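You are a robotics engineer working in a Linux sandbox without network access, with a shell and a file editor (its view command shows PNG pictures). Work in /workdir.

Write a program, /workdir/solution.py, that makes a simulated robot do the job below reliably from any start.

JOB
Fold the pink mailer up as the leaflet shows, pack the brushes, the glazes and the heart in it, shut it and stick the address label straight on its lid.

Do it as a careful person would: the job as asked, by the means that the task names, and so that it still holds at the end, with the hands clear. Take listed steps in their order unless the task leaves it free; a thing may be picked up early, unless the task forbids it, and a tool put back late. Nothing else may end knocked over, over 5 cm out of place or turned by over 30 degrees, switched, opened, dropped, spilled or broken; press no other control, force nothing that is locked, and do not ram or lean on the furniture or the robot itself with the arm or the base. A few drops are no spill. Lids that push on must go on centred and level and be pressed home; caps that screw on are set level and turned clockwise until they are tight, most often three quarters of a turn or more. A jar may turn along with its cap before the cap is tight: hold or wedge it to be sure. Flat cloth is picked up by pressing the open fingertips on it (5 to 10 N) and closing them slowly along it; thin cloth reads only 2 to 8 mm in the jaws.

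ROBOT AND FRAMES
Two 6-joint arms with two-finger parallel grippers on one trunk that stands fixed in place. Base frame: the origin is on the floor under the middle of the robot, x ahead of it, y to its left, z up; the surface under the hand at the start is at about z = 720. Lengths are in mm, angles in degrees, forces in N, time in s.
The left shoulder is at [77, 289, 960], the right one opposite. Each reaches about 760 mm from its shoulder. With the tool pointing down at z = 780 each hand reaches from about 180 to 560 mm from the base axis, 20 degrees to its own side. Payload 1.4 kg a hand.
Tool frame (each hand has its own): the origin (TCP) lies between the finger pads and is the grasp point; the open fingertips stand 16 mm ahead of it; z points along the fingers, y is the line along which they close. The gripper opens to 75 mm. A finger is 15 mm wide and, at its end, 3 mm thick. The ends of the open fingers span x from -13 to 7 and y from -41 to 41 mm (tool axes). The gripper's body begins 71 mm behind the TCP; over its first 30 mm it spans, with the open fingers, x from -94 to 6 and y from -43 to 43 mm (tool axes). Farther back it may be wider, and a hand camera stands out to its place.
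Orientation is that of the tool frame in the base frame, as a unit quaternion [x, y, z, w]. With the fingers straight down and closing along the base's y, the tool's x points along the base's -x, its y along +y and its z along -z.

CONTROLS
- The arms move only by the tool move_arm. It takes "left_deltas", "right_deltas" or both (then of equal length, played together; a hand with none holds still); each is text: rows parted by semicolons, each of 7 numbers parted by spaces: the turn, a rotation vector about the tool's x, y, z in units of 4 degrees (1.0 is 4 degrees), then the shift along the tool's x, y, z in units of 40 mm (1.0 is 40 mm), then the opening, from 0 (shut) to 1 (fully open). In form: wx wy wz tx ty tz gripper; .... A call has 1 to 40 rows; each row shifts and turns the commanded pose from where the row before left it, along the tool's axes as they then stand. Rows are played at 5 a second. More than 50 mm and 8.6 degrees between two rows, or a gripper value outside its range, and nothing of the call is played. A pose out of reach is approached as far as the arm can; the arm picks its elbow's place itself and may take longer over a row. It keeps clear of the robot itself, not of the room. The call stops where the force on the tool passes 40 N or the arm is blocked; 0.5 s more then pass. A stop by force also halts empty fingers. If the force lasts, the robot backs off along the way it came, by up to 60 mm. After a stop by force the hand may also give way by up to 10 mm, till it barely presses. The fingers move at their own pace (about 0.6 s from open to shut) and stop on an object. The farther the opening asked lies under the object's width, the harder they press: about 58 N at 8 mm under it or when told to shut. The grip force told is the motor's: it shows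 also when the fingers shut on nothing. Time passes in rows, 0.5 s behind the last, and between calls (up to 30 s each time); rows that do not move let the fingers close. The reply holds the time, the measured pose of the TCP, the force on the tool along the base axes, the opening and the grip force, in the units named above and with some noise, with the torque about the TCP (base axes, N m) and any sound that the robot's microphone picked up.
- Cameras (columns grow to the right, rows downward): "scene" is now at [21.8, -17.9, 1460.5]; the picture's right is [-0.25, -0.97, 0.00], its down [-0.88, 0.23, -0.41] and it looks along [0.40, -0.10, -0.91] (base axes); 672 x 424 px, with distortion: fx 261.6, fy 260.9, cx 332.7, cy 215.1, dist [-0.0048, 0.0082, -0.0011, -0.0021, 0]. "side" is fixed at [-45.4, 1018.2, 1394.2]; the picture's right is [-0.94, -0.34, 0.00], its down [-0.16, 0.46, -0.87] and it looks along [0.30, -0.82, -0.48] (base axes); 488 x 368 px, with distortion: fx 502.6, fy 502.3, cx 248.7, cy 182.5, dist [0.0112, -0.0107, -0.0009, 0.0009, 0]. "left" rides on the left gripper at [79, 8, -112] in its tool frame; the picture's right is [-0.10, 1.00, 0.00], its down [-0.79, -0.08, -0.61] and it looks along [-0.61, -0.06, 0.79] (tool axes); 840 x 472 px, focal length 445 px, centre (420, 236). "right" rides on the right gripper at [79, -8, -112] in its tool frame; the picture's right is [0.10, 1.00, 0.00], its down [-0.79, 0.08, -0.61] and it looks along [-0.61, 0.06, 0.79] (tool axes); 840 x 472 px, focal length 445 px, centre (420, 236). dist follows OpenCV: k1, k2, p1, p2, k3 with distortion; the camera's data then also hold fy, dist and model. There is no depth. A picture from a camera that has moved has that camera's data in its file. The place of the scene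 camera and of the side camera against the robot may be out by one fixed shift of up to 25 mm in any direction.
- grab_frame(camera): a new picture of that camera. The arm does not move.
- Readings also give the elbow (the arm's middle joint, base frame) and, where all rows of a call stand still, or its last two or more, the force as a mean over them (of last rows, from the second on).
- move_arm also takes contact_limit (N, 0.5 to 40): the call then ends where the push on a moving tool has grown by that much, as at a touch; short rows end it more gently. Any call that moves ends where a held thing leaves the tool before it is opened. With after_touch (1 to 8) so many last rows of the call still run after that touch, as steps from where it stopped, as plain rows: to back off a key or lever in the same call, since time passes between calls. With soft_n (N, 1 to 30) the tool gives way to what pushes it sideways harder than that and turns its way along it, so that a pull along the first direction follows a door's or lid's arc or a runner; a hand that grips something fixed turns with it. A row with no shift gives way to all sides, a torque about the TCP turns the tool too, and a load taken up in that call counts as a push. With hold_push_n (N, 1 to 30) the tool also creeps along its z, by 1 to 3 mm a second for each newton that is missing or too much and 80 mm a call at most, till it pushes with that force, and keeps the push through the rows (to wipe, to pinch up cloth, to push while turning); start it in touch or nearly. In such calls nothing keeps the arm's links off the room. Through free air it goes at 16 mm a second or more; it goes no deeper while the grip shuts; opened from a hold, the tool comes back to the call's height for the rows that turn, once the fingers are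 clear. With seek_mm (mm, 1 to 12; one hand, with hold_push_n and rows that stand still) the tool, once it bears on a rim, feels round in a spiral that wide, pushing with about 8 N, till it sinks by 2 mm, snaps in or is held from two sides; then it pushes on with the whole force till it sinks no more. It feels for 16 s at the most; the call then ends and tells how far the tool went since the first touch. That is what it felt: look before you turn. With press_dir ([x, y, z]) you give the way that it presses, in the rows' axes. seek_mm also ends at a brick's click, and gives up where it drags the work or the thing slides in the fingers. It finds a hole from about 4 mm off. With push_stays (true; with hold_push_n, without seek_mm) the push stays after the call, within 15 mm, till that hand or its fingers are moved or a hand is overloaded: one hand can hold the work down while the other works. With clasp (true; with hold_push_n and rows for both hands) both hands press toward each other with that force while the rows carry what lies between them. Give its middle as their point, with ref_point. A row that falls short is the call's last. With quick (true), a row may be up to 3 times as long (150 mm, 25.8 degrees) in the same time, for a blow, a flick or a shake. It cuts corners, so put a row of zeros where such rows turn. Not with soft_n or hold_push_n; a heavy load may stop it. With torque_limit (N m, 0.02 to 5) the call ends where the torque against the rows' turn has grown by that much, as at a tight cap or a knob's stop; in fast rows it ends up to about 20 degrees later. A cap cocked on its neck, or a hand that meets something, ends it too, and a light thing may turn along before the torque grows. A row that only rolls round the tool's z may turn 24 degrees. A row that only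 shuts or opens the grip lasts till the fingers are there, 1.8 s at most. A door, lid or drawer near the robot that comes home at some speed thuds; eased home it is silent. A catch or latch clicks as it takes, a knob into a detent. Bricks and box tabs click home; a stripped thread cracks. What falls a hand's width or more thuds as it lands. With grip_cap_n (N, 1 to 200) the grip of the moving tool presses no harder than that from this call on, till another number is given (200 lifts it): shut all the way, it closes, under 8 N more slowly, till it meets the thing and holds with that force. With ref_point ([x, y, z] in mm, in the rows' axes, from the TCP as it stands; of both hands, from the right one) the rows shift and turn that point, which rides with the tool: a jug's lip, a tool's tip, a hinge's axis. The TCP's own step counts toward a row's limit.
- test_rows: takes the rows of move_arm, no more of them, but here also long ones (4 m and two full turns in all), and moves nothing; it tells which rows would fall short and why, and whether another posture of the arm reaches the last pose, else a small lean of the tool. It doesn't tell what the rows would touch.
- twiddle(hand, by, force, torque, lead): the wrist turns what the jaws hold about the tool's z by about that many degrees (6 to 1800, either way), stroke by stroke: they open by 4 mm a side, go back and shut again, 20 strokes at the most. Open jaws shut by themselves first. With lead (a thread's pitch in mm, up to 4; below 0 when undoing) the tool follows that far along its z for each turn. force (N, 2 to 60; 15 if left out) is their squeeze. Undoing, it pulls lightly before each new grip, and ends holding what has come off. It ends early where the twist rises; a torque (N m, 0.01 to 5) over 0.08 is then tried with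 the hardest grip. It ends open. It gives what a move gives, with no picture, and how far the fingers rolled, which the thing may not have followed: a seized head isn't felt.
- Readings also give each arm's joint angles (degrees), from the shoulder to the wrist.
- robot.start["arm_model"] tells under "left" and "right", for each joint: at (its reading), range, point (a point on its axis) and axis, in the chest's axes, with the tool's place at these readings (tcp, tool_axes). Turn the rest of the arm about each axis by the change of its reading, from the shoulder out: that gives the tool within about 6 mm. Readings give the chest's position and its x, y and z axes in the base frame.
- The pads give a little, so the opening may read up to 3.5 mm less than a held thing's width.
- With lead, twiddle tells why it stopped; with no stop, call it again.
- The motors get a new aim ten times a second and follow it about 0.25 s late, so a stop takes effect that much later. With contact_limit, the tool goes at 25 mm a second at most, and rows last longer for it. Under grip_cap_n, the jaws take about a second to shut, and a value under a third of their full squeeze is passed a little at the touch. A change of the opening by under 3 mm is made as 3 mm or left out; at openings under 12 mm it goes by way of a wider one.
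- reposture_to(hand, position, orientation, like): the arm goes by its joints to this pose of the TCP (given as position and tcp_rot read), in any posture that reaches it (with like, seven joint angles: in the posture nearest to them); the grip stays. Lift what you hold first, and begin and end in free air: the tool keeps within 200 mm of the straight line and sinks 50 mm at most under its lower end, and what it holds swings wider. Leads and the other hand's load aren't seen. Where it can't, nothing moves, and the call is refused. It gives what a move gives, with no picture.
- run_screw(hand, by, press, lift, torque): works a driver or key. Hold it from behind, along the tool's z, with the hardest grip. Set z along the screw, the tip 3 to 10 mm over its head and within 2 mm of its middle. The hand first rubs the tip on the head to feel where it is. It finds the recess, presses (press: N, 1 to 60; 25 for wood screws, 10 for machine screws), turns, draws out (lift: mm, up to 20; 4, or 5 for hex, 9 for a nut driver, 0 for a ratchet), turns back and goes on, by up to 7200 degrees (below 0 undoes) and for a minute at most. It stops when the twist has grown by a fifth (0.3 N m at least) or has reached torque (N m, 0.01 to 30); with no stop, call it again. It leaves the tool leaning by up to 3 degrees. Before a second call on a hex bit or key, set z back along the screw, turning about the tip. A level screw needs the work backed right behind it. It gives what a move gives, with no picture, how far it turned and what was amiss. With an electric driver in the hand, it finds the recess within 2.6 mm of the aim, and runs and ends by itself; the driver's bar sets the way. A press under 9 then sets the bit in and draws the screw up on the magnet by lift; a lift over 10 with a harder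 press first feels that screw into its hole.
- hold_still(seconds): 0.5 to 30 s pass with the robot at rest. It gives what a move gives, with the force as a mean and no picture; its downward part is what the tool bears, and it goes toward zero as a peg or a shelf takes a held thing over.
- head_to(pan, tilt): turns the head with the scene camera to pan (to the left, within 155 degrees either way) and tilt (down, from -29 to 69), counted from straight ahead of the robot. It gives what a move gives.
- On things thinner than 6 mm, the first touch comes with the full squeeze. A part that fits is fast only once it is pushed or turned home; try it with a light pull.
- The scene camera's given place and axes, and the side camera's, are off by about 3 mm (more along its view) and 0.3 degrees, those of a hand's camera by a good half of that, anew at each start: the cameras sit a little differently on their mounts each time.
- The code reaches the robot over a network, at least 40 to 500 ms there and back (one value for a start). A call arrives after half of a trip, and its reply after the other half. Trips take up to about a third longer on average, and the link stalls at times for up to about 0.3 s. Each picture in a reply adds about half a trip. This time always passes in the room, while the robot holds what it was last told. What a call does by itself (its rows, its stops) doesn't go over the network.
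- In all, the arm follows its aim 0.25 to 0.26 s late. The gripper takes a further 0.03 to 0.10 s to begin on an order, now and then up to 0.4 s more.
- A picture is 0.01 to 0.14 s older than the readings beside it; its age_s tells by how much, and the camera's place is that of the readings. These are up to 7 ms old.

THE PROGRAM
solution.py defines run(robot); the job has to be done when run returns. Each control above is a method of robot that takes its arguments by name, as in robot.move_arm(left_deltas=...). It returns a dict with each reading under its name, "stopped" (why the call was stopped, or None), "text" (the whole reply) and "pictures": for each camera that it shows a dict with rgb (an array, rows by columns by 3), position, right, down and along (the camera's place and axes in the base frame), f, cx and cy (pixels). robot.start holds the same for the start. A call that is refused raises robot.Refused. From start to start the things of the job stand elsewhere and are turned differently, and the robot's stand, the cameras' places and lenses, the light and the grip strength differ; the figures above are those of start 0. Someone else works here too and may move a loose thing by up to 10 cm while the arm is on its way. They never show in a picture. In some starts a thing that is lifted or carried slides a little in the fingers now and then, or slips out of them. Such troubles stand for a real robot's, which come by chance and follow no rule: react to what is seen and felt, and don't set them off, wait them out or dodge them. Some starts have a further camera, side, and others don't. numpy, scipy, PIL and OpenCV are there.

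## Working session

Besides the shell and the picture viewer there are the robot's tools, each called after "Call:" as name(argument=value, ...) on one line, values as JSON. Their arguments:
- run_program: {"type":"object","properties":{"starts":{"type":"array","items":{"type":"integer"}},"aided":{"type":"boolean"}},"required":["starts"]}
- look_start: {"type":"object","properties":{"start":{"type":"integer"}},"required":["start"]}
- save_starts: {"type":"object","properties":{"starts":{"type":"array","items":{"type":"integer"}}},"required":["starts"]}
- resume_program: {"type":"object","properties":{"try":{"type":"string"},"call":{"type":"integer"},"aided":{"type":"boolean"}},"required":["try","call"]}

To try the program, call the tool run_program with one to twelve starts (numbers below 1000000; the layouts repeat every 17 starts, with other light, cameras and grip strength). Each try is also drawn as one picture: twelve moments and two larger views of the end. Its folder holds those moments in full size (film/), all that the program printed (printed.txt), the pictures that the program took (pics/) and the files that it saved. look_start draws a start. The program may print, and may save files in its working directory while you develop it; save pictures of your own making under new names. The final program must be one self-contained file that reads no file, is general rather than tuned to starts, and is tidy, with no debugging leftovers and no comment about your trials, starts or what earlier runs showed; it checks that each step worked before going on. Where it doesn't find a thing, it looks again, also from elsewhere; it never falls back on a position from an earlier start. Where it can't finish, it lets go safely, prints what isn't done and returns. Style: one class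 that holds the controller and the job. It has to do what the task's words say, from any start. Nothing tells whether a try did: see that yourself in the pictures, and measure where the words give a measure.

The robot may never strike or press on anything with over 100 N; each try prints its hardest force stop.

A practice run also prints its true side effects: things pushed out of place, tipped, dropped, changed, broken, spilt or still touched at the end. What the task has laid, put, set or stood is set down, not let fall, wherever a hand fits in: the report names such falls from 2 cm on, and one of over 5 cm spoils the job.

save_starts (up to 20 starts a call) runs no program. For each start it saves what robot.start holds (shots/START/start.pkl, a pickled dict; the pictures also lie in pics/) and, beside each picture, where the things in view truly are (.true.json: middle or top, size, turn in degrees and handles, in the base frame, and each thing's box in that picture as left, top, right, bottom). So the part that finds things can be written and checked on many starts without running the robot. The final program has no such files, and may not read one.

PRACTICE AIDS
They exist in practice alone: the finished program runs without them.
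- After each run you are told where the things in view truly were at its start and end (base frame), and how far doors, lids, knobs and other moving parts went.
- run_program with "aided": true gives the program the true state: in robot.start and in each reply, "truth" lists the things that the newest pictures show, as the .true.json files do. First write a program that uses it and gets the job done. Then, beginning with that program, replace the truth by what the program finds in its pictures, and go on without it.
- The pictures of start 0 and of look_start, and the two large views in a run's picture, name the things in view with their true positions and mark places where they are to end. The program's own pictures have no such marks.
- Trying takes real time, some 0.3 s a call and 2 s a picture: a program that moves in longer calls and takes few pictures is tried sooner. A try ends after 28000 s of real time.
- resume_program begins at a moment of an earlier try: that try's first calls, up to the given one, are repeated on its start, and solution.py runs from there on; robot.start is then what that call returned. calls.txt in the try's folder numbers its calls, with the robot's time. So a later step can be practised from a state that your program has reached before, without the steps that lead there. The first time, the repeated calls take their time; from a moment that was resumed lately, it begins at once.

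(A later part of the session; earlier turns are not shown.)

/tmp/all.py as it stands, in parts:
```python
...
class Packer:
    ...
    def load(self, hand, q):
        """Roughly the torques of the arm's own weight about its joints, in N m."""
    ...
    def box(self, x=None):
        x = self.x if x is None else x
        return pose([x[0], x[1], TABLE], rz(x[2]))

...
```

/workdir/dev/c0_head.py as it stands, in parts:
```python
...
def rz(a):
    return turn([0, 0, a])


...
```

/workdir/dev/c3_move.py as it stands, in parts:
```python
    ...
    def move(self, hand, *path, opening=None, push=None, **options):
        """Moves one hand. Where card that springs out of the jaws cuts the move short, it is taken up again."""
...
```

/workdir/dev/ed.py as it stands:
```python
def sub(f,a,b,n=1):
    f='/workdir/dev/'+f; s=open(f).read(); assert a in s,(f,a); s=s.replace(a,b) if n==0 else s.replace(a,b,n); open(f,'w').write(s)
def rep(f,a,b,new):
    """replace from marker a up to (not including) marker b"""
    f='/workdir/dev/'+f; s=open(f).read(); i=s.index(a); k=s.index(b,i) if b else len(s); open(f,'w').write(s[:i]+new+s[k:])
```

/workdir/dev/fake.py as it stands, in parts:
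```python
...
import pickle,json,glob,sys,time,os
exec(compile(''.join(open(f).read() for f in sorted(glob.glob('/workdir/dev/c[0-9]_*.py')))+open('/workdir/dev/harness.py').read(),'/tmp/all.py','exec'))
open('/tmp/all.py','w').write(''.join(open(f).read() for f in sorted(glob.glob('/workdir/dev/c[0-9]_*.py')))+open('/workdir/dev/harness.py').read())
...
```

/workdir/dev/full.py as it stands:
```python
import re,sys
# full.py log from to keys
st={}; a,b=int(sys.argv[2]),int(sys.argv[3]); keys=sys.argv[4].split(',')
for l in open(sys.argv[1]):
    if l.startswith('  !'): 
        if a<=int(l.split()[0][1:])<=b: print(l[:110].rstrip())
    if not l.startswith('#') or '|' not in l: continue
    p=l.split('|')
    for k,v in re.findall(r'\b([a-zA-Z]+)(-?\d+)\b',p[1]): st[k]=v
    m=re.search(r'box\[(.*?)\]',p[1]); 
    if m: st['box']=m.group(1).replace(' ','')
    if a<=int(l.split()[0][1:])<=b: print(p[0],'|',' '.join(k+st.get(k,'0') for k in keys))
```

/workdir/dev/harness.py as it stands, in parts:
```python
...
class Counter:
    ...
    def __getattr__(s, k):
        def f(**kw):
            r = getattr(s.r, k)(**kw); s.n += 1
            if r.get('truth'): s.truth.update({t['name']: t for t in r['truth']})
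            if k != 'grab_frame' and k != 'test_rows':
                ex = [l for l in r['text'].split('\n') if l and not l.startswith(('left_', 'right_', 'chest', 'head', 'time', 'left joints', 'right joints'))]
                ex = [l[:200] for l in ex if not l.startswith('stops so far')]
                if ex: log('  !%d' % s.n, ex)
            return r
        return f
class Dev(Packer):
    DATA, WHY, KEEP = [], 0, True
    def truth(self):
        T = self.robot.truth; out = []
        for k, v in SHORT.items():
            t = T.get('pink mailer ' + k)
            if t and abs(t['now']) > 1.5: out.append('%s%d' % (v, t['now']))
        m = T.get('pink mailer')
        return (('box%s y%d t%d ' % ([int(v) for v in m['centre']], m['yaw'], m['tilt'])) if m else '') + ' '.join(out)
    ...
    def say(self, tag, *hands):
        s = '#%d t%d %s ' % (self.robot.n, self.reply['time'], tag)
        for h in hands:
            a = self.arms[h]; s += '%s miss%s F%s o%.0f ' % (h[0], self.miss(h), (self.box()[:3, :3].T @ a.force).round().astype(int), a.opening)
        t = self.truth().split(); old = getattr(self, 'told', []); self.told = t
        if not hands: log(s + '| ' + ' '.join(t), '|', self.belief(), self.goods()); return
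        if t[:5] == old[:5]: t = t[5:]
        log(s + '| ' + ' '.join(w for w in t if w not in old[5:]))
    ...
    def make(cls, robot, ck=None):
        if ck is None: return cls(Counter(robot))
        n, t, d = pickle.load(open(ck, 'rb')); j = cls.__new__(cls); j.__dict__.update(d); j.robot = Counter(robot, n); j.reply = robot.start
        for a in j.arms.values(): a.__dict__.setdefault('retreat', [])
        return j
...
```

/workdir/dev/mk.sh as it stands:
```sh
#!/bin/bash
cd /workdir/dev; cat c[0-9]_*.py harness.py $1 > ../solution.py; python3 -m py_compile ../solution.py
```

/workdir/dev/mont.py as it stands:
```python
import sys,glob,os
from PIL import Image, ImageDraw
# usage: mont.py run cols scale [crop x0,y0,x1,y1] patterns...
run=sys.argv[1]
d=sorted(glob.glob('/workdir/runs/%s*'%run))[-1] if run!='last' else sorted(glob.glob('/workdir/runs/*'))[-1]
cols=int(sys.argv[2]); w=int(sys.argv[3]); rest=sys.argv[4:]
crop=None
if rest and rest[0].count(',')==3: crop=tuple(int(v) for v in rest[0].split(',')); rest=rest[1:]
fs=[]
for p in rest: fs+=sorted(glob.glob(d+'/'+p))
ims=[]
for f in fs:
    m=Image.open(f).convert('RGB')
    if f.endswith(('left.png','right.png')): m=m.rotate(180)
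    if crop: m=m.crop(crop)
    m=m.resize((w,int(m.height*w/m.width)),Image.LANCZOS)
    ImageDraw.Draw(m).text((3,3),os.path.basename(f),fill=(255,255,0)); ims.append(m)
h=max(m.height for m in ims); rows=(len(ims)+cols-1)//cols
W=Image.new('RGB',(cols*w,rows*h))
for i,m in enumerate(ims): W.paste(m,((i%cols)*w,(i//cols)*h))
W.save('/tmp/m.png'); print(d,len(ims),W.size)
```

```bash
cd /workdir; tail -32 runs/065_start25/log.txt | cut -c1-190
```

```text
#325 t803 roll 5 l miss[3.  0.5 7.1] F[0 1 0] o49 | lbe100 lt25 li42
#326 t805 roll 6 l miss[ 4.2  8.3 10.5] F[0 0 1] o34 | lfe95 lbe99 lo90 lt56 li43
#327 t806 upright r miss[4.5 5.1 3.8] F[ 2  0 10] o2 | box[364, -34, 722] y-94 t0 lfe94 lt60 li42
#328 t808 roll 7 l miss[ 2.6  9.2 11.7] F[ 0 -3  6] o21 | box[363, -34, 722] y-94 t0 lfe89 lbe94 lo88 lt61 li77
#329 t809 roll 8 l miss[ 5.4  9.7 14.7] F[ 0 -4  7] o11 | box[363, -34, 721] y-94 t0 lbe90 lo89 lt54 li112
#330 t810 squeezed l miss[ 5.4  9.6 14.6] F[-1 -3  8] o10 | lbe89 lt52 li117
MARK squeezed call 330 time 810 cpu 29
  !331 ["left hand out of reach, approached as far as the arm can: row 1 (row 1: the arm can't take that pose from this posture; short by 0.0 mm and 4.0 degrees)"]
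#332 t814 mid l miss[8.9 9.8 9.6] F[1 2 5] o16 | box[363, -33, 721] y-94 t0 lbe90 lt51
#333 t816 deep l miss[7.1 2.4 8.6] F[-3 -5 18] o15 | box[362, -32, 721] y-94 t0 lfe90 lo90 lt53
  !334 ['stopped in row 2 (left hand): the held thing left the tool; the commanded pose is now the measured one']
#335 t819 pressed l miss[ 7.8 -2.3  0.9] F[ 0  0 20] o15 | box[364, -33, 722] y-94 t0 rbe93 lt64 li108
side lbe=90.0 lo=90.4 li=108.6 rbe=93.9 lt=65.1 rfe=92.3 lfe=90.6 ro=0.1 rt=0.5 rw=0.4
left lbe=90.0 lo=90.3 li=107.8 rbe=93.9 lt=65.9 rfe=92.3 lfe=90.4 ro=0.1 rt=0.5 rw=0.4
right lbe=90.0 lo=90.2 li=106.9 lt=66.9 rfe=92.3 lfe=90.2 ro=0.1 rt=0.5 rw=0.4 B=87.1
scene lo=90.1 li=105.8 lt=68.1 rfe=92.3 lfe=89.9 ro=0.1 rt=0.5 rw=0.4 B=87.1 lw=0.4
MARK pressed call 339 time 819 cpu 30
#340 t821 dither 9 l miss[12.8  0.3  2.9] F[-9 -2 21] o16 | box[363, -33, 721] y-94 t0 B87 lfe89 lt71 li101
#341 t823 dither -9 l miss[ 2.7 -3.8 -2.2] F[ 8 -2 21] o16 | box[364, -33, 722] y-94 t0 lo89
#342 t824 dither 9 l miss[12.8  0.6  2.9] F[-8  0 19] o16 | box[364, -33, 721] y-94 t0 lo90
#343 t826 dither -9 l miss[ 2.5 -3.9 -2.5] F[ 6 -2 21] o16 | box[364, -33, 722] y-94 t0 lo89 lt72 li100
#344 t828 dither 9 l miss[12.5  0.4  2.8] F[-8 -1 21] o16 | box[364, -33, 721] y-94 t0 lfe90 li101
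#345 t830 dither -9 l miss[ 2.6 -4.2 -2.8] F[ 8  0 23] o16 | box[364, -33, 722] y-94 t0 lfe89 li100
#346 t835 light l miss[ 2.1 -4.3 -2.9] F[ 7  0 23] o16 | 
#347 t837 dither 9 l miss[12.5  0.4  3.1] F[-10  -1  21] o16 | box[364, -33, 721] y-94 t0 lfe90 li101
#348 t839 dither -9 l miss[ 1.2 -4.4 -2.3] F[ 7  1 20] o14 | box[364, -32, 722] y-94 t0 lfe89 lt70 li104
#349 t841 dither 9 l miss[11.2  0.   2.8] F[-9  0 18] o14 | box[364, -32, 721] y-94 t0 lfe90 lo90 lt69 li105
#350 t843 dither -9 l miss[ 0.8 -4.3 -2.4] F[ 8  1 20] o14 | box[364, -32, 722] y-94 t0 lfe89 lo89 lt70
#351 t844 dither 9 l miss[10.8 -0.   2.7] F[-9 -1 22] o14 | box[364, -32, 721] y-94 t0 lfe90
#352 t846 dither -9 l miss[ 0.8 -4.5 -2.4] F[ 8  0 21] o14 | lfe89
#353 t848 dither 9 l miss[11.3  0.1  2.6] F[-9  0 21] o14 | box[363, -32, 721] y-94 t0 lfe90
#354 t849 dither -9 l miss[ 1.  -4.6 -2.5] F[ 8  0 21] o13 | box[364, -32, 722] y-94 t0 lfe89
```

```bash
cd /workdir; python3 -c "
import pickle
D=pickle.load(open('runs/065_start25/data.pkl','rb'))
t=D[-1]['truth']
for k in ('pink mailer','pink mailer left front ear','pink mailer right front ear','pink mailer left inner wall','pink mailer left wall top','pink mailer front wall','pink mailer left back ear'): print(t.get(k))
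t=D[0]['truth']
for k in ('pink mailer','pink mailer left front ear','pink mailer right front ear','pink mailer front wall'): print(t.get(k))
"; python3 dev/mont.py 065_start25 2 800 'pics/*' 2>&1 | tail -1; ls runs/065_start25/pics | tail -12
```

```text
{'name': 'pink mailer', 'centre': [364.0, -32.0, 722.0], 'size': [196.0, 118.0, 3.0], 'yaw': -94.0, 'tilt': 0, 'foot_top_z': [720.0, 723.0]}
{'name': 'pink mailer left front ear', 'centre': [334.0, 65.0, 755.0], 'handles': [[355.0, 64.0, 754.0]], 'moves': 'turns', 'axis': [0.13, -0.01, -0.99], 'pivot': [308.0, 67.0, 753.0], 'now': 89.6, 'shut_open': [90.0, 0.0]}
{'name': 'pink mailer right front ear', 'centre': [320.0, -123.0, 755.0], 'handles': [[341.0, -124.0, 754.0]], 'moves': 'turns', 'axis': [-0.13, 0.01, 0.99], 'pivot': [294.0, -122.0, 754.0], 'now': 92.3, 'shut_open': [90.0, 0.0]}
{'name': 'pink mailer left inner wall', 'centre': [370.0, 57.0, 756.0], 'handles': [[370.0, 55.0, 733.0]], 'moves': 'turns', 'axis': [1.0, -0.07, 0.0], 'pivot': [370.0, 60.0, 787.0], 'now': 105.3, 'shut_open': [90.0, 0.0]}
{'name': 'pink mailer left wall top', 'centre': [370.0, 63.0, 786.0], 'moves': 'turns', 'axis': [1.0, -0.07, 0.0], 'pivot': [371.0, 66.0, 784.0], 'now': 70.3, 'shut_open': [90.0, 0.0]}
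{'name': 'pink mailer front wall', 'centre': [298.0, -24.0, 752.0], 'moves': 'turns', 'axis': [0.08, 1.0, 0.0], 'pivot': [304.0, -24.0, 722.0], 'now': 77.8, 'shut_open': [90.0, 0.0]}
{'name': 'pink mailer left back ear', 'centre': [405.0, 59.0, 753.0], 'handles': [[384.0, 61.0, 750.0]], 'moves': 'turns', 'axis': [0.05, 0.0, 1.0], 'pivot': [431.0, 57.0, 754.0], 'now': 90.0, 'shut_open': [90.0, 0.0]}
{'name': 'pink mailer', 'centre': [357.0, 2.0, 722.0], 'size': [196.0, 118.0, 3.0], 'yaw': -77.0, 'tilt': 0, 'foot_top_z': [720.0, 723.0]}
None
{'name': 'pink mailer right front ear', 'centre': [339.0, -98.0, 757.0], 'handles': [[359.0, -92.0, 757.0]], 'moves': 'turns', 'axis': [-0.2, -0.05, 0.98], 'pivot': [313.0, -105.0, 753.0], 'now': 92.3, 'shut_open': [90.0, 0.0]}
{'name': 'pink mailer front wall', 'centre': [293.0, -12.0, 752.0], 'moves': 'turns', 'axis': [-0.22, 0.98, 0.0], 'pivot': [299.0, -11.0, 722.0], 'now': 78.0, 'shut_open': [90.0, 0.0]}
PIL.UnidentifiedImageError: cannot identify image file '/workdir/runs/065_start25/pics/323_right.json'
363_left.json
363_left.png
382_side.json
382_side.png
383_left.json
383_left.png
384_right.json
384_right.png
385_scene.json
385_scene.png
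401_scene.json
401_scene.png
```

```bash
cd /workdir; python3 - <<'F'
import sys; sys.path.insert(0,'dev')
from ed import *
sub('dev/harness.py',"            if r.get('truth'): s.truth.update({t['name']: t for t in r['truth']})\n",
"""            if r.get('truth'):
                new = {t['name']: t for t in r['truth']}
                for wall in ('front', 'back'):
                    for side, sg in (('left', 1), ('right', -1)):
                        e, m = new.get('pink mailer %s %s ear' % (side, wall)), new.get('pink mailer', s.truth.get('pink mailer'))
                        if e and m and 'pink mailer %s wall' % wall not in new:
                            a = np.array(e['axis']) * sg * (1 if wall == 'back' else -1); y = rz(m['yaw'])[:, 1] * (1 if wall == 'back' else -1)
                            new['pink mailer %s wall' % wall] = dict(now=np.degrees(np.arctan2(a[2], a @ y)))
                s.truth.update(new)
""")
F
cat > dev/e59.py <<'F'
CK='/workdir/runs/065_start25/ck_pressed.pkl'
def experiment(j):
    self=j; hand='left'; arm=j.arms[hand]; R=self.box()[:3,:3]; self.told=[]
    for k in range(3):
        for o,fx in ((0,0),(0,9),(0,-9),(13,-9),(13,9),(13,0)):
            self.move(hand, opening=o, push=R@[fx,0,-16], firm=False, grip_cap_n=200); self.say('knead %d %d'%(o,fx), hand)
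    self.move(hand, opening=0, firm=False); self.move(hand, opening=0, firm=False, grip_cap_n=15)
    for k in range(3):
        for fx in (10,-10):
            self.move(hand, push=R@[fx,0,-18], firm=False); self.say('dither %d'%fx, hand)
F
bash dev/mk.sh e59.py
```

```text
Traceback (most recent call last):
  File "<stdin>", line 3, in <module>
  File "/workdir/dev/ed.py", line 2, in sub
    f='/workdir/dev/'+f; s=open(f).read(); assert a in s,(f,a); s=s.replace(a,b) if n==0 else s.replace(a,b,n); open(f,'w').write(s)
                           ~~~~^^^
FileNotFoundError: [Errno 2] No such file or directory: '/workdir/dev/dev/harness.py'
```

Call:
resume_program(try="065_start25", call=339, aided=true)

```text
start 25: the program ran to its end; ended at 857 s after 26 calls; force stops 0; side effects: kit box right back ear is still touched; kit box left side is still touched; kit box left inner is still touched; kit box left roll is still touched; picture: runs/066_start25/film.png
truly, at the start (base frame, mm): pink mailer middle [375.0, -1.0, 721.0], turned -76.0 degrees; brushes middle [533.0, 399.0, 738.0], turned -58.0 degrees; pink mailer inside top [379.0, 0.0, 723.0], turned -76.0 degrees; glazes middle [471.0, 357.0, 739.0], turned -53.0 degrees; heart middle [419.0, 298.0, 738.0], turned -62.0 degrees; address label middle [413.0, -312.0, 795.0], turned -116.0 degrees; label feeder middle [453.0, -332.0, 757.0], turned -116.0 degrees; pink mailer left inner wall middle [326.0, 192.0, 721.0], turned to 0.0 degrees (shut 90.0, open 0.0); pink mailer left wall top middle [334.0, 159.0, 721.0], turned to -0.0 degrees (shut 90.0, open 0.0); pink mailer left outer wall middle [343.0, 125.0, 721.0], turned to -0.0 degrees (shut 90.0, open 0.0); pink mailer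 left back ear middle [432.0, 139.0, 721.0], turned to 0.0 degrees (shut 90.0, open 0.0); pink mailer left front ear middle [259.0, 94.0, 721.0], turned to -0.0 degrees (shut 90.0, open 0.0); goods board middle [471.0, 357.0, 725.0], turned -56.0 degrees; pink mailer left lid wing middle [523.0, 151.0, 721.0], turned to 0.0 degrees (shut 90.0, open 0.0); pink mailer right inner wall middle [425.0, -194.0, 721.0], turned to 0.0 degrees (shut 90.0, open 0.0); pink mailer back wall middle [463.0, 22.0, 721.0], turned to -0.0 degrees (shut 90.0, open 0.0)
truly, at the end (base frame, mm): pink mailer middle [363.0, -26.0, 721.0], turned -95.0 degrees; brushes middle [533.0, 399.0, 738.0], turned -58.0 degrees; pink mailer inside top [367.0, -26.0, 723.0], turned -95.0 degrees; glazes middle [471.0, 357.0, 739.0], turned -53.0 degrees; heart middle [419.0, 298.0, 738.0], turned -62.0 degrees; address label middle [413.0, -312.0, 795.0], turned -116.0 degrees; pink mailer left back ear middle [406.0, 66.0, 753.0], turned to 89.5 degrees (shut 90.0, open 0.0); pink mailer left outer wall middle [372.0, 72.0, 753.0], turned to 89.7 degrees (shut 90.0, open 0.0); pink mailer left inner wall middle [371.0, 65.0, 755.0], turned to 102.3 degrees (shut 90.0, open 0.0); pink mailer right back ear middle [389.0, -123.0, 753.0], turned to 91.8 degrees (shut 90.0, open 0.0); pink mailer left wall top middle [372.0, 69.0, 785.0], turned to 78.0 degrees (shut 90.0, open 0.0); pink mailer right front ear middle [319.0, -116.0, 754.0], turned to 92.2 degrees (shut 90.0, open 0.0); pink mailer left front ear middle [335.0, 72.0, 754.0], turned to 89.5 degrees (shut 90.0, open 0.0); pink mailer right outer wall middle [352.0, -156.0, 722.0], turned to 0.1 degrees (shut 90.0, open 0.0); pink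 mailer right wall top middle [349.0, -190.0, 722.0], turned to 0.5 degrees (shut 90.0, open 0.0); pink mailer right lid wing middle [419.0, -142.0, 842.0], turned to 0.4 degrees (shut 90.0, open 0.0)
truly, parts that move: pink mailer left inner wall turns from 90 (shut) to 0 (open) degrees: 0 at the start, 0 to 117.9 on the way, 102.3 at the end; pink mailer left wall top turns from 90 (shut) to 0 (open) degrees: -0 at the start, -3.8 to 78 on the way, 78 at the end; pink mailer left outer wall turns from 90 (shut) to 0 (open) degrees: -0 at the start, -0 to 91.1 on the way, 89.7 at the end; pink mailer left back ear turns from 90 (shut) to 0 (open) degrees: 0 at the start, 0 to 100.1 on the way, 89.5 at the end; pink mailer left front ear turns from 90 (shut) to 0 (open) degrees: -0 at the start, -0 to 95.9 on the way, 89.5 at the end; pink mailer left lid wing turns from 90 (shut) to 0 (open) degrees: 0 at the start, 0 to 0.5 on the way, 0.4 at the end; pink mailer right inner wall turns from 90 (shut) to 0 (open) degrees: 0 at the start, 0 to 12.2 on the way, 12.2 at the end; pink mailer back wall turns from 90 (shut) to 0 (open) degrees: -0 at the start, -0.1 to 84.9 on the way, 84.9 at the end
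```

```bash
cd /workdir; python3 dev/full.py runs/066_start25/log.txt 0 999 F,B,lfe,lbe,lo,lt,li,t | cut -c1-150
```

```text
#340 t821 knead 0 0 l miss[ 4.8 -2.8 -0.6] F[ 0 -2 22] o9  | F0 B0 lfe89 lbe89 lo89 lt70 li109 t0
#341 t823 knead 0 9 l miss[9.8 0.4 2.7] F[-7  0 22] o9  | F0 B0 lfe89 lbe89 lo89 lt70 li109 t0
#342 t824 knead 0 -9 l miss[ 0.5 -4.1 -2.6] F[ 9  0 21] o9  | F0 B0 lfe89 lbe89 lo89 lt71 li109 t0
#343 t825 knead 13 -9 l miss[-5.  -4.8 -4.1] F[ 8  0 23] o12  | F0 B0 lfe89 lbe89 lo89 lt69 li109 t0
#344 t827 knead 13 9 l miss[ 9.1 -1.   1.8] F[-11  -1  23] o14  | F0 B0 lfe90 lbe90 lo90 lt69 li109 t0
#345 t828 knead 13 0 l miss[ 2.6 -4.8 -2.1] F[-1  1 23] o13  | F0 B0 lfe90 lbe90 lo90 lt69 li109 t0
#346 t829 knead 0 0 l miss[ 2.1 -4.5 -2. ] F[ 0 -2 24] o8  | F0 B0 lfe89 lbe89 lo90 lt69 li110 t0
#347 t830 knead 0 9 l miss[ 7.3 -1.1  1.3] F[-9  0 23] o8  | F0 B0 lfe89 lbe89 lo90 lt69 li110 t0
#348 t832 knead 0 -9 l miss[-3.7 -5.3 -4.1] F[ 9  1 22] o8  | F0 B0 lfe89 lbe89 lo90 lt69 li110 t0
#349 t834 knead 13 -9 l miss[-8.4 -5.5 -4.7] F[ 9  2 23] o12  | F0 B0 lfe89 lbe89 lo89 lt69 li109 t0
#350 t835 knead 13 9 l miss[ 4.9 -0.4  1.7] F[-10   0  23] o13  | F0 B0 lfe90 lbe90 lo90 lt69 li109 t0
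#351 t836 knead 13 0 l miss[-0.9 -4.  -2. ] F[-3  1 24] o13  | F0 B0 lfe90 lbe90 lo90 lt69 li109 t0
#352 t837 knead 0 0 l miss[-1.6 -3.6 -1.7] F[-3 -2 25] o8  | F0 B0 lfe89 lbe89 lo90 lt68 li111 t0
#353 t839 knead 0 9 l miss[ 3.2 -0.5  1.4] F[-10   1  24] o8  | F0 B0 lfe89 lbe89 lo90 lt68 li111 t0
#354 t840 knead 0 -9 l miss[-7.  -5.9 -6. ] F[ 6  0 24] o8  | F0 B0 lfe89 lbe89 lo90 lt68 li111 t0
#355 t842 knead 13 -9 l miss[-7.2 -5.4 -5.7] F[ 6  1 24] o16  | F0 B0 lfe91 lbe92 lo90 lt70 li102 t0
#356 t843 knead 13 9 l miss[ 4.6 -0.   1.6] F[-12  -1  23] o14  | F0 B0 lfe91 lbe91 lo90 lt69 li103 t0
#357 t844 knead 13 0 l miss[ 0.4 -2.8 -1.8] F[-3  0 25] o14  | F0 B0 lfe91 lbe91 lo90 lt69 li104 t0
#360 t848 dither 10 l miss[ 4.5 -0.1  0.7] F[-13  -2  29] o9  | F0 B0 lfe90 lbe90 lo90 lt71 li108 t0
#361 t850 dither -10 l miss[-7.3 -6.3 -7.7] F[ 8  3 22] o9  | F0 B0 lfe89 lbe89 lo90 lt72 li107 t0
#362 t851 dither 10 l miss[4.  0.  0.9] F[-9  2 25] o9  | F0 B0 lfe89 lbe89 lo90 lt74 li106 t0
#363 t853 dither -10 l miss[-7.1 -6.5 -7.6] F[10  3 23] o9  | F0 B0 lfe89 lbe89 lo90 lt75 li104 t0
#364 t855 dither 10 l miss[3.9 0.1 0.7] F[-10   1  24] o9  | F0 B0 lfe89 lbe89 lo90 lt76 li103 t0
#365 t857 dither -10 l miss[-7.3 -6.4 -8.1] F[ 9  1 20] o9  | F0 B0 lfe89 lbe89 lo89 lt77 li102 t0
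```

```bash
cd /workdir; python3 - <<'F'
import sys; sys.path.insert(0,'dev')
from ed import *
sub('harness.py',"            if r.get('truth'): s.truth.update({t['name']: t for t in r['truth']})\n",
"""            if r.get('truth'):
                new = {t['name']: t for t in r['truth']}
                for wall in ('front', 'back'):
                    for side in ('left', 'right'):
                        e, m = new.get('pink mailer %s %s ear' % (side, wall)), new.get('pink mailer', s.truth.get('pink mailer'))
                        if e and m and 'pink mailer %s wall' % wall not in new:
                            a = np.array(e['axis']) * (1 if (side == 'left') == (wall == 'back') else -1); y = rz(m['yaw'])[:, 1] * (1 if wall == 'back' else -1)
                            new['pink mailer %s wall' % wall] = dict(now=np.degrees(np.arctan2(a[2], a @ y)))
                s.truth.update(new)
""")
sub('harness.py',"j.robot = Counter(robot, n); j.reply = robot.start","j.robot = Counter(robot, n); j.reply = robot.start; j.robot.truth = {'pink mailer': dict(centre=[*j.x[:2], 722], yaw=j.x[2], tilt=0)}; j.told = []")
F
cat > dev/e59.py <<'F'
CK='/workdir/runs/065_start25/ck_pressed.pkl'
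def experiment(j):
    self=j; hand='left'; arm=j.arms[hand]; R=self.box()[:3,:3]; self.told=[]
    self.move(hand, opening=0, firm=False); self.say('shut',hand); self.move(hand, opening=0, firm=False, grip_cap_n=10); self.say('cap',hand)
    for k in range(10):
        for fx in (11,-11):
            self.move(hand, push=R@[fx,0,-18], firm=False); self.say('dither %d'%fx, hand)
    self.move(hand, push=[0,0,-18], opening=13, firm=False); self.say('open', hand)
F
bash dev/mk.sh e59.py
```

```text
(no output)
```

Call:
resume_program(try="065_start25", call=339, aided=true)

```text
start 25: the program ran to its end; ended at 862 s after 23 calls; force stops 0; side effects: kit box right back ear is still touched; kit box left roll is still touched; picture: runs/067_start25/film.png
truly, at the start (base frame, mm): pink mailer middle [375.0, -1.0, 721.0], turned -76.0 degrees; brushes middle [533.0, 399.0, 738.0], turned -58.0 degrees; pink mailer inside top [379.0, 0.0, 723.0], turned -76.0 degrees; glazes middle [471.0, 357.0, 739.0], turned -53.0 degrees; heart middle [419.0, 298.0, 738.0], turned -62.0 degrees; address label middle [413.0, -312.0, 795.0], turned -116.0 degrees; label feeder middle [453.0, -332.0, 757.0], turned -116.0 degrees; pink mailer left inner wall middle [326.0, 192.0, 721.0], turned to 0.0 degrees (shut 90.0, open 0.0); pink mailer left wall top middle [334.0, 159.0, 721.0], turned to -0.0 degrees (shut 90.0, open 0.0); pink mailer left outer wall middle [343.0, 125.0, 721.0], turned to -0.0 degrees (shut 90.0, open 0.0); pink mailer left back ear middle [432.0, 139.0, 721.0], turned to 0.0 degrees (shut 90.0, open 0.0); pink mailer left front ear middle [259.0, 94.0, 721.0], turned to -0.0 degrees (shut 90.0, open 0.0); goods board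 middle [471.0, 357.0, 725.0], turned -56.0 degrees; pink mailer left lid wing middle [523.0, 151.0, 721.0], turned to 0.0 degrees (shut 90.0, open 0.0); pink mailer right inner wall middle [425.0, -194.0, 721.0], turned to 0.0 degrees (shut 90.0, open 0.0); pink mailer back wall middle [463.0, 22.0, 721.0], turned to -0.0 degrees (shut 90.0, open 0.0)
truly, at the end (base frame, mm): pink mailer middle [362.0, -25.0, 722.0], turned -94.0 degrees; brushes middle [533.0, 399.0, 738.0], turned -58.0 degrees; pink mailer inside top [366.0, -26.0, 723.0], turned -94.0 degrees; glazes middle [471.0, 357.0, 739.0], turned -53.0 degrees; heart middle [419.0, 298.0, 738.0], turned -62.0 degrees; address label middle [413.0, -312.0, 795.0], turned -116.0 degrees; pink mailer left outer wall middle [370.0, 72.0, 753.0], turned to 90.4 degrees (shut 90.0, open 0.0); pink mailer right back ear middle [389.0, -122.0, 753.0], turned to 92.1 degrees (shut 90.0, open 0.0); pink mailer left wall top middle [370.0, 69.0, 784.0], turned to 92.0 degrees (shut 90.0, open 0.0); pink mailer right front ear middle [321.0, -116.0, 753.0], turned to 92.2 degrees (shut 90.0, open 0.0); pink mailer left front ear middle [336.0, 72.0, 753.0], turned to 90.0 degrees (shut 90.0, open 0.0); pink mailer right outer wall middle [352.0, -155.0, 722.0], turned to 0.1 degrees (shut 90.0, open 0.0); pink mailer right wall top middle [349.0, -190.0, 722.0], turned to 0.5 degrees (shut 90.0, open 0.0); pink mailer right lid wing middle [419.0, -140.0, 843.0], turned to 0.4 degrees (shut 90.0, open 0.0); pink mailer back wall middle [423.0, -30.0, 753.0], turned to 86.9 degrees (shut 90.0, open 0.0); pink mailer left lid wing middle [436.0, 80.0, 842.0], turned to 0.4 degrees (shut 90.0, open 0.0)
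truly, parts that move: pink mailer left inner wall turns from 90 (shut) to 0 (open) degrees: 0 at the start, 0 to 109.5 on the way, 88.1 at the end; pink mailer left wall top turns from 90 (shut) to 0 (open) degrees: -0 at the start, -0 to 92 on the way, 92 at the end; pink mailer left outer wall turns from 90 (shut) to 0 (open) degrees: -0 at the start, -0 to 90.4 on the way, 90.4 at the end; pink mailer left back ear turns from 90 (shut) to 0 (open) degrees: 0 at the start, 0 to 0 on the way, 0 at the end; pink mailer left front ear turns from 90 (shut) to 0 (open) degrees: -0 at the start, -0 to 90 on the way, 90 at the end; pink mailer left lid wing turns from 90 (shut) to 0 (open) degrees: 0 at the start, 0 to 0.4 on the way, 0.4 at the end; pink mailer right inner wall turns from 90 (shut) to 0 (open) degrees: 0 at the start, 0 to 0 on the way, 0 at the end; pink mailer back wall turns from 90 (shut) to 0 (open) degrees: -0 at the start, -0 to 87.1 on the way, 86.9 at the end
```

```bash
cd /workdir; python3 dev/full.py runs/067_start25/log.txt 0 999 F,B,lfe,lbe,lo,lt,li,t | cut -c1-150
```

```text
#340 t821 shut l miss[ 6.2 -1.2  0.9] F[ 1  0 18] o9  | F83 B87 lfe89 lbe0 lo89 lt70 li109 t0
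#341 t822 cap l miss[ 5.1 -2.1  0.3] F[ 1  0 18] o9  | F83 B87 lfe89 lbe0 lo89 lt70 li109 t0
#342 t824 dither 11 l miss[10.9  0.3  2.8] F[-9 -2 23] o9  | F83 B87 lfe89 lbe0 lo89 lt70 li109 t0
#343 t826 dither -11 l miss[-3.7 -6.7 -6.2] F[ 9  0 19] o9  | F83 B86 lfe89 lbe0 lo89 lt75 li104 t0
#344 t828 dither 11 l miss[ 8.5 -0.3  1.5] F[-11   0  22] o9  | F83 B86 lfe90 lbe0 lo90 lt78 li101 t0
  !345 ['heard: click, click']
#345 t829 dither -11 l miss[-3.8 -6.9 -8.2] F[ 9  1 22] o9  | F87 B86 lfe89 lbe0 lo89 lt81 li98 t0
#346 t831 dither 11 l miss[ 8.7 -0.6  1.1] F[-11  -1  24] o9  | F87 B86 lfe89 lbe0 lo90 lt81 li98 t0
#347 t833 dither -11 l miss[-3.8 -6.8 -8.4] F[ 9  0 23] o9  | F87 B86 lfe89 lbe0 lo89 lt83 li97 t0
#348 t835 dither 11 l miss[ 8.5 -0.6  0.9] F[-9  0 21] o9  | F87 B86 lfe89 lbe0 lo89 lt83 li97 t0
#349 t837 dither -11 l miss[-5.5 -7.7 -8.1] F[10  1 20] o9  | F87 B86 lfe89 lbe0 lo90 lt84 li95 t0
#350 t839 dither 11 l miss[ 6.1 -1.3  0.8] F[-9  0 20] o9  | F87 B86 lfe89 lbe0 lo90 lt84 li95 t0
#351 t841 dither -11 l miss[-6.  -7.3 -8.3] F[11  2 21] o9  | F87 B86 lfe89 lbe0 lo89 lt86 li94 t0
#352 t843 dither 11 l miss[ 6.2 -1.1  0.5] F[-11  -2  22] o9  | F87 B86 lfe89 lbe0 lo90 lt86 li94 t0
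#353 t845 dither -11 l miss[-5.7 -7.7 -8.5] F[ 8  1 20] o9  | F87 B86 lfe89 lbe0 lo90 lt87 li93 t0
#354 t847 dither 11 l miss[ 6.3 -1.3  0.1] F[-11  -2  22] o9  | F87 B86 lfe89 lbe0 lo90 lt87 li92 t0
#355 t849 dither -11 l miss[-5.8 -7.4 -8.3] F[10  2 21] o9  | F87 B86 lfe89 lbe0 lo89 lt88 li91 t0
#356 t851 dither 11 l miss[ 6.5 -1.1  0. ] F[-11  -1  22] o9  | F87 B86 lfe90 lbe0 lo90 lt89 li91 t0
#357 t853 dither -11 l miss[-5.6 -7.8 -9.1] F[10  2 21] o9  | F87 B86 lfe89 lbe0 lo90 lt90 li90 t0
#358 t855 dither 11 l miss[ 6.7 -1.1 -0.5] F[-11  -2  24] o9  | F87 B86 lfe89 lbe0 lo90 lt90 li90 t0
#359 t857 dither -11 l miss[-5.6 -7.8 -8.9] F[11  3 21] o9  | F87 B86 lfe89 lbe0 lo90 lt90 li90 t0
#360 t859 dither 11 l miss[ 6.6 -1.3 -0.3] F[-10   0  24] o9  | F87 B86 lfe89 lbe0 lo90 lt90 li90 t0
#361 t860 dither -11 l miss[-5.5 -8.  -9.2] F[11  0 23] o9  | F87 B86 lfe89 lbe0 lo90 lt90 li90 t0
#362 t862 open l miss[-2.  -6.4 -4.6] F[-2  2 24] o13  | F87 B86 lfe90 lbe0 lo90 lt92 li88 t0
```

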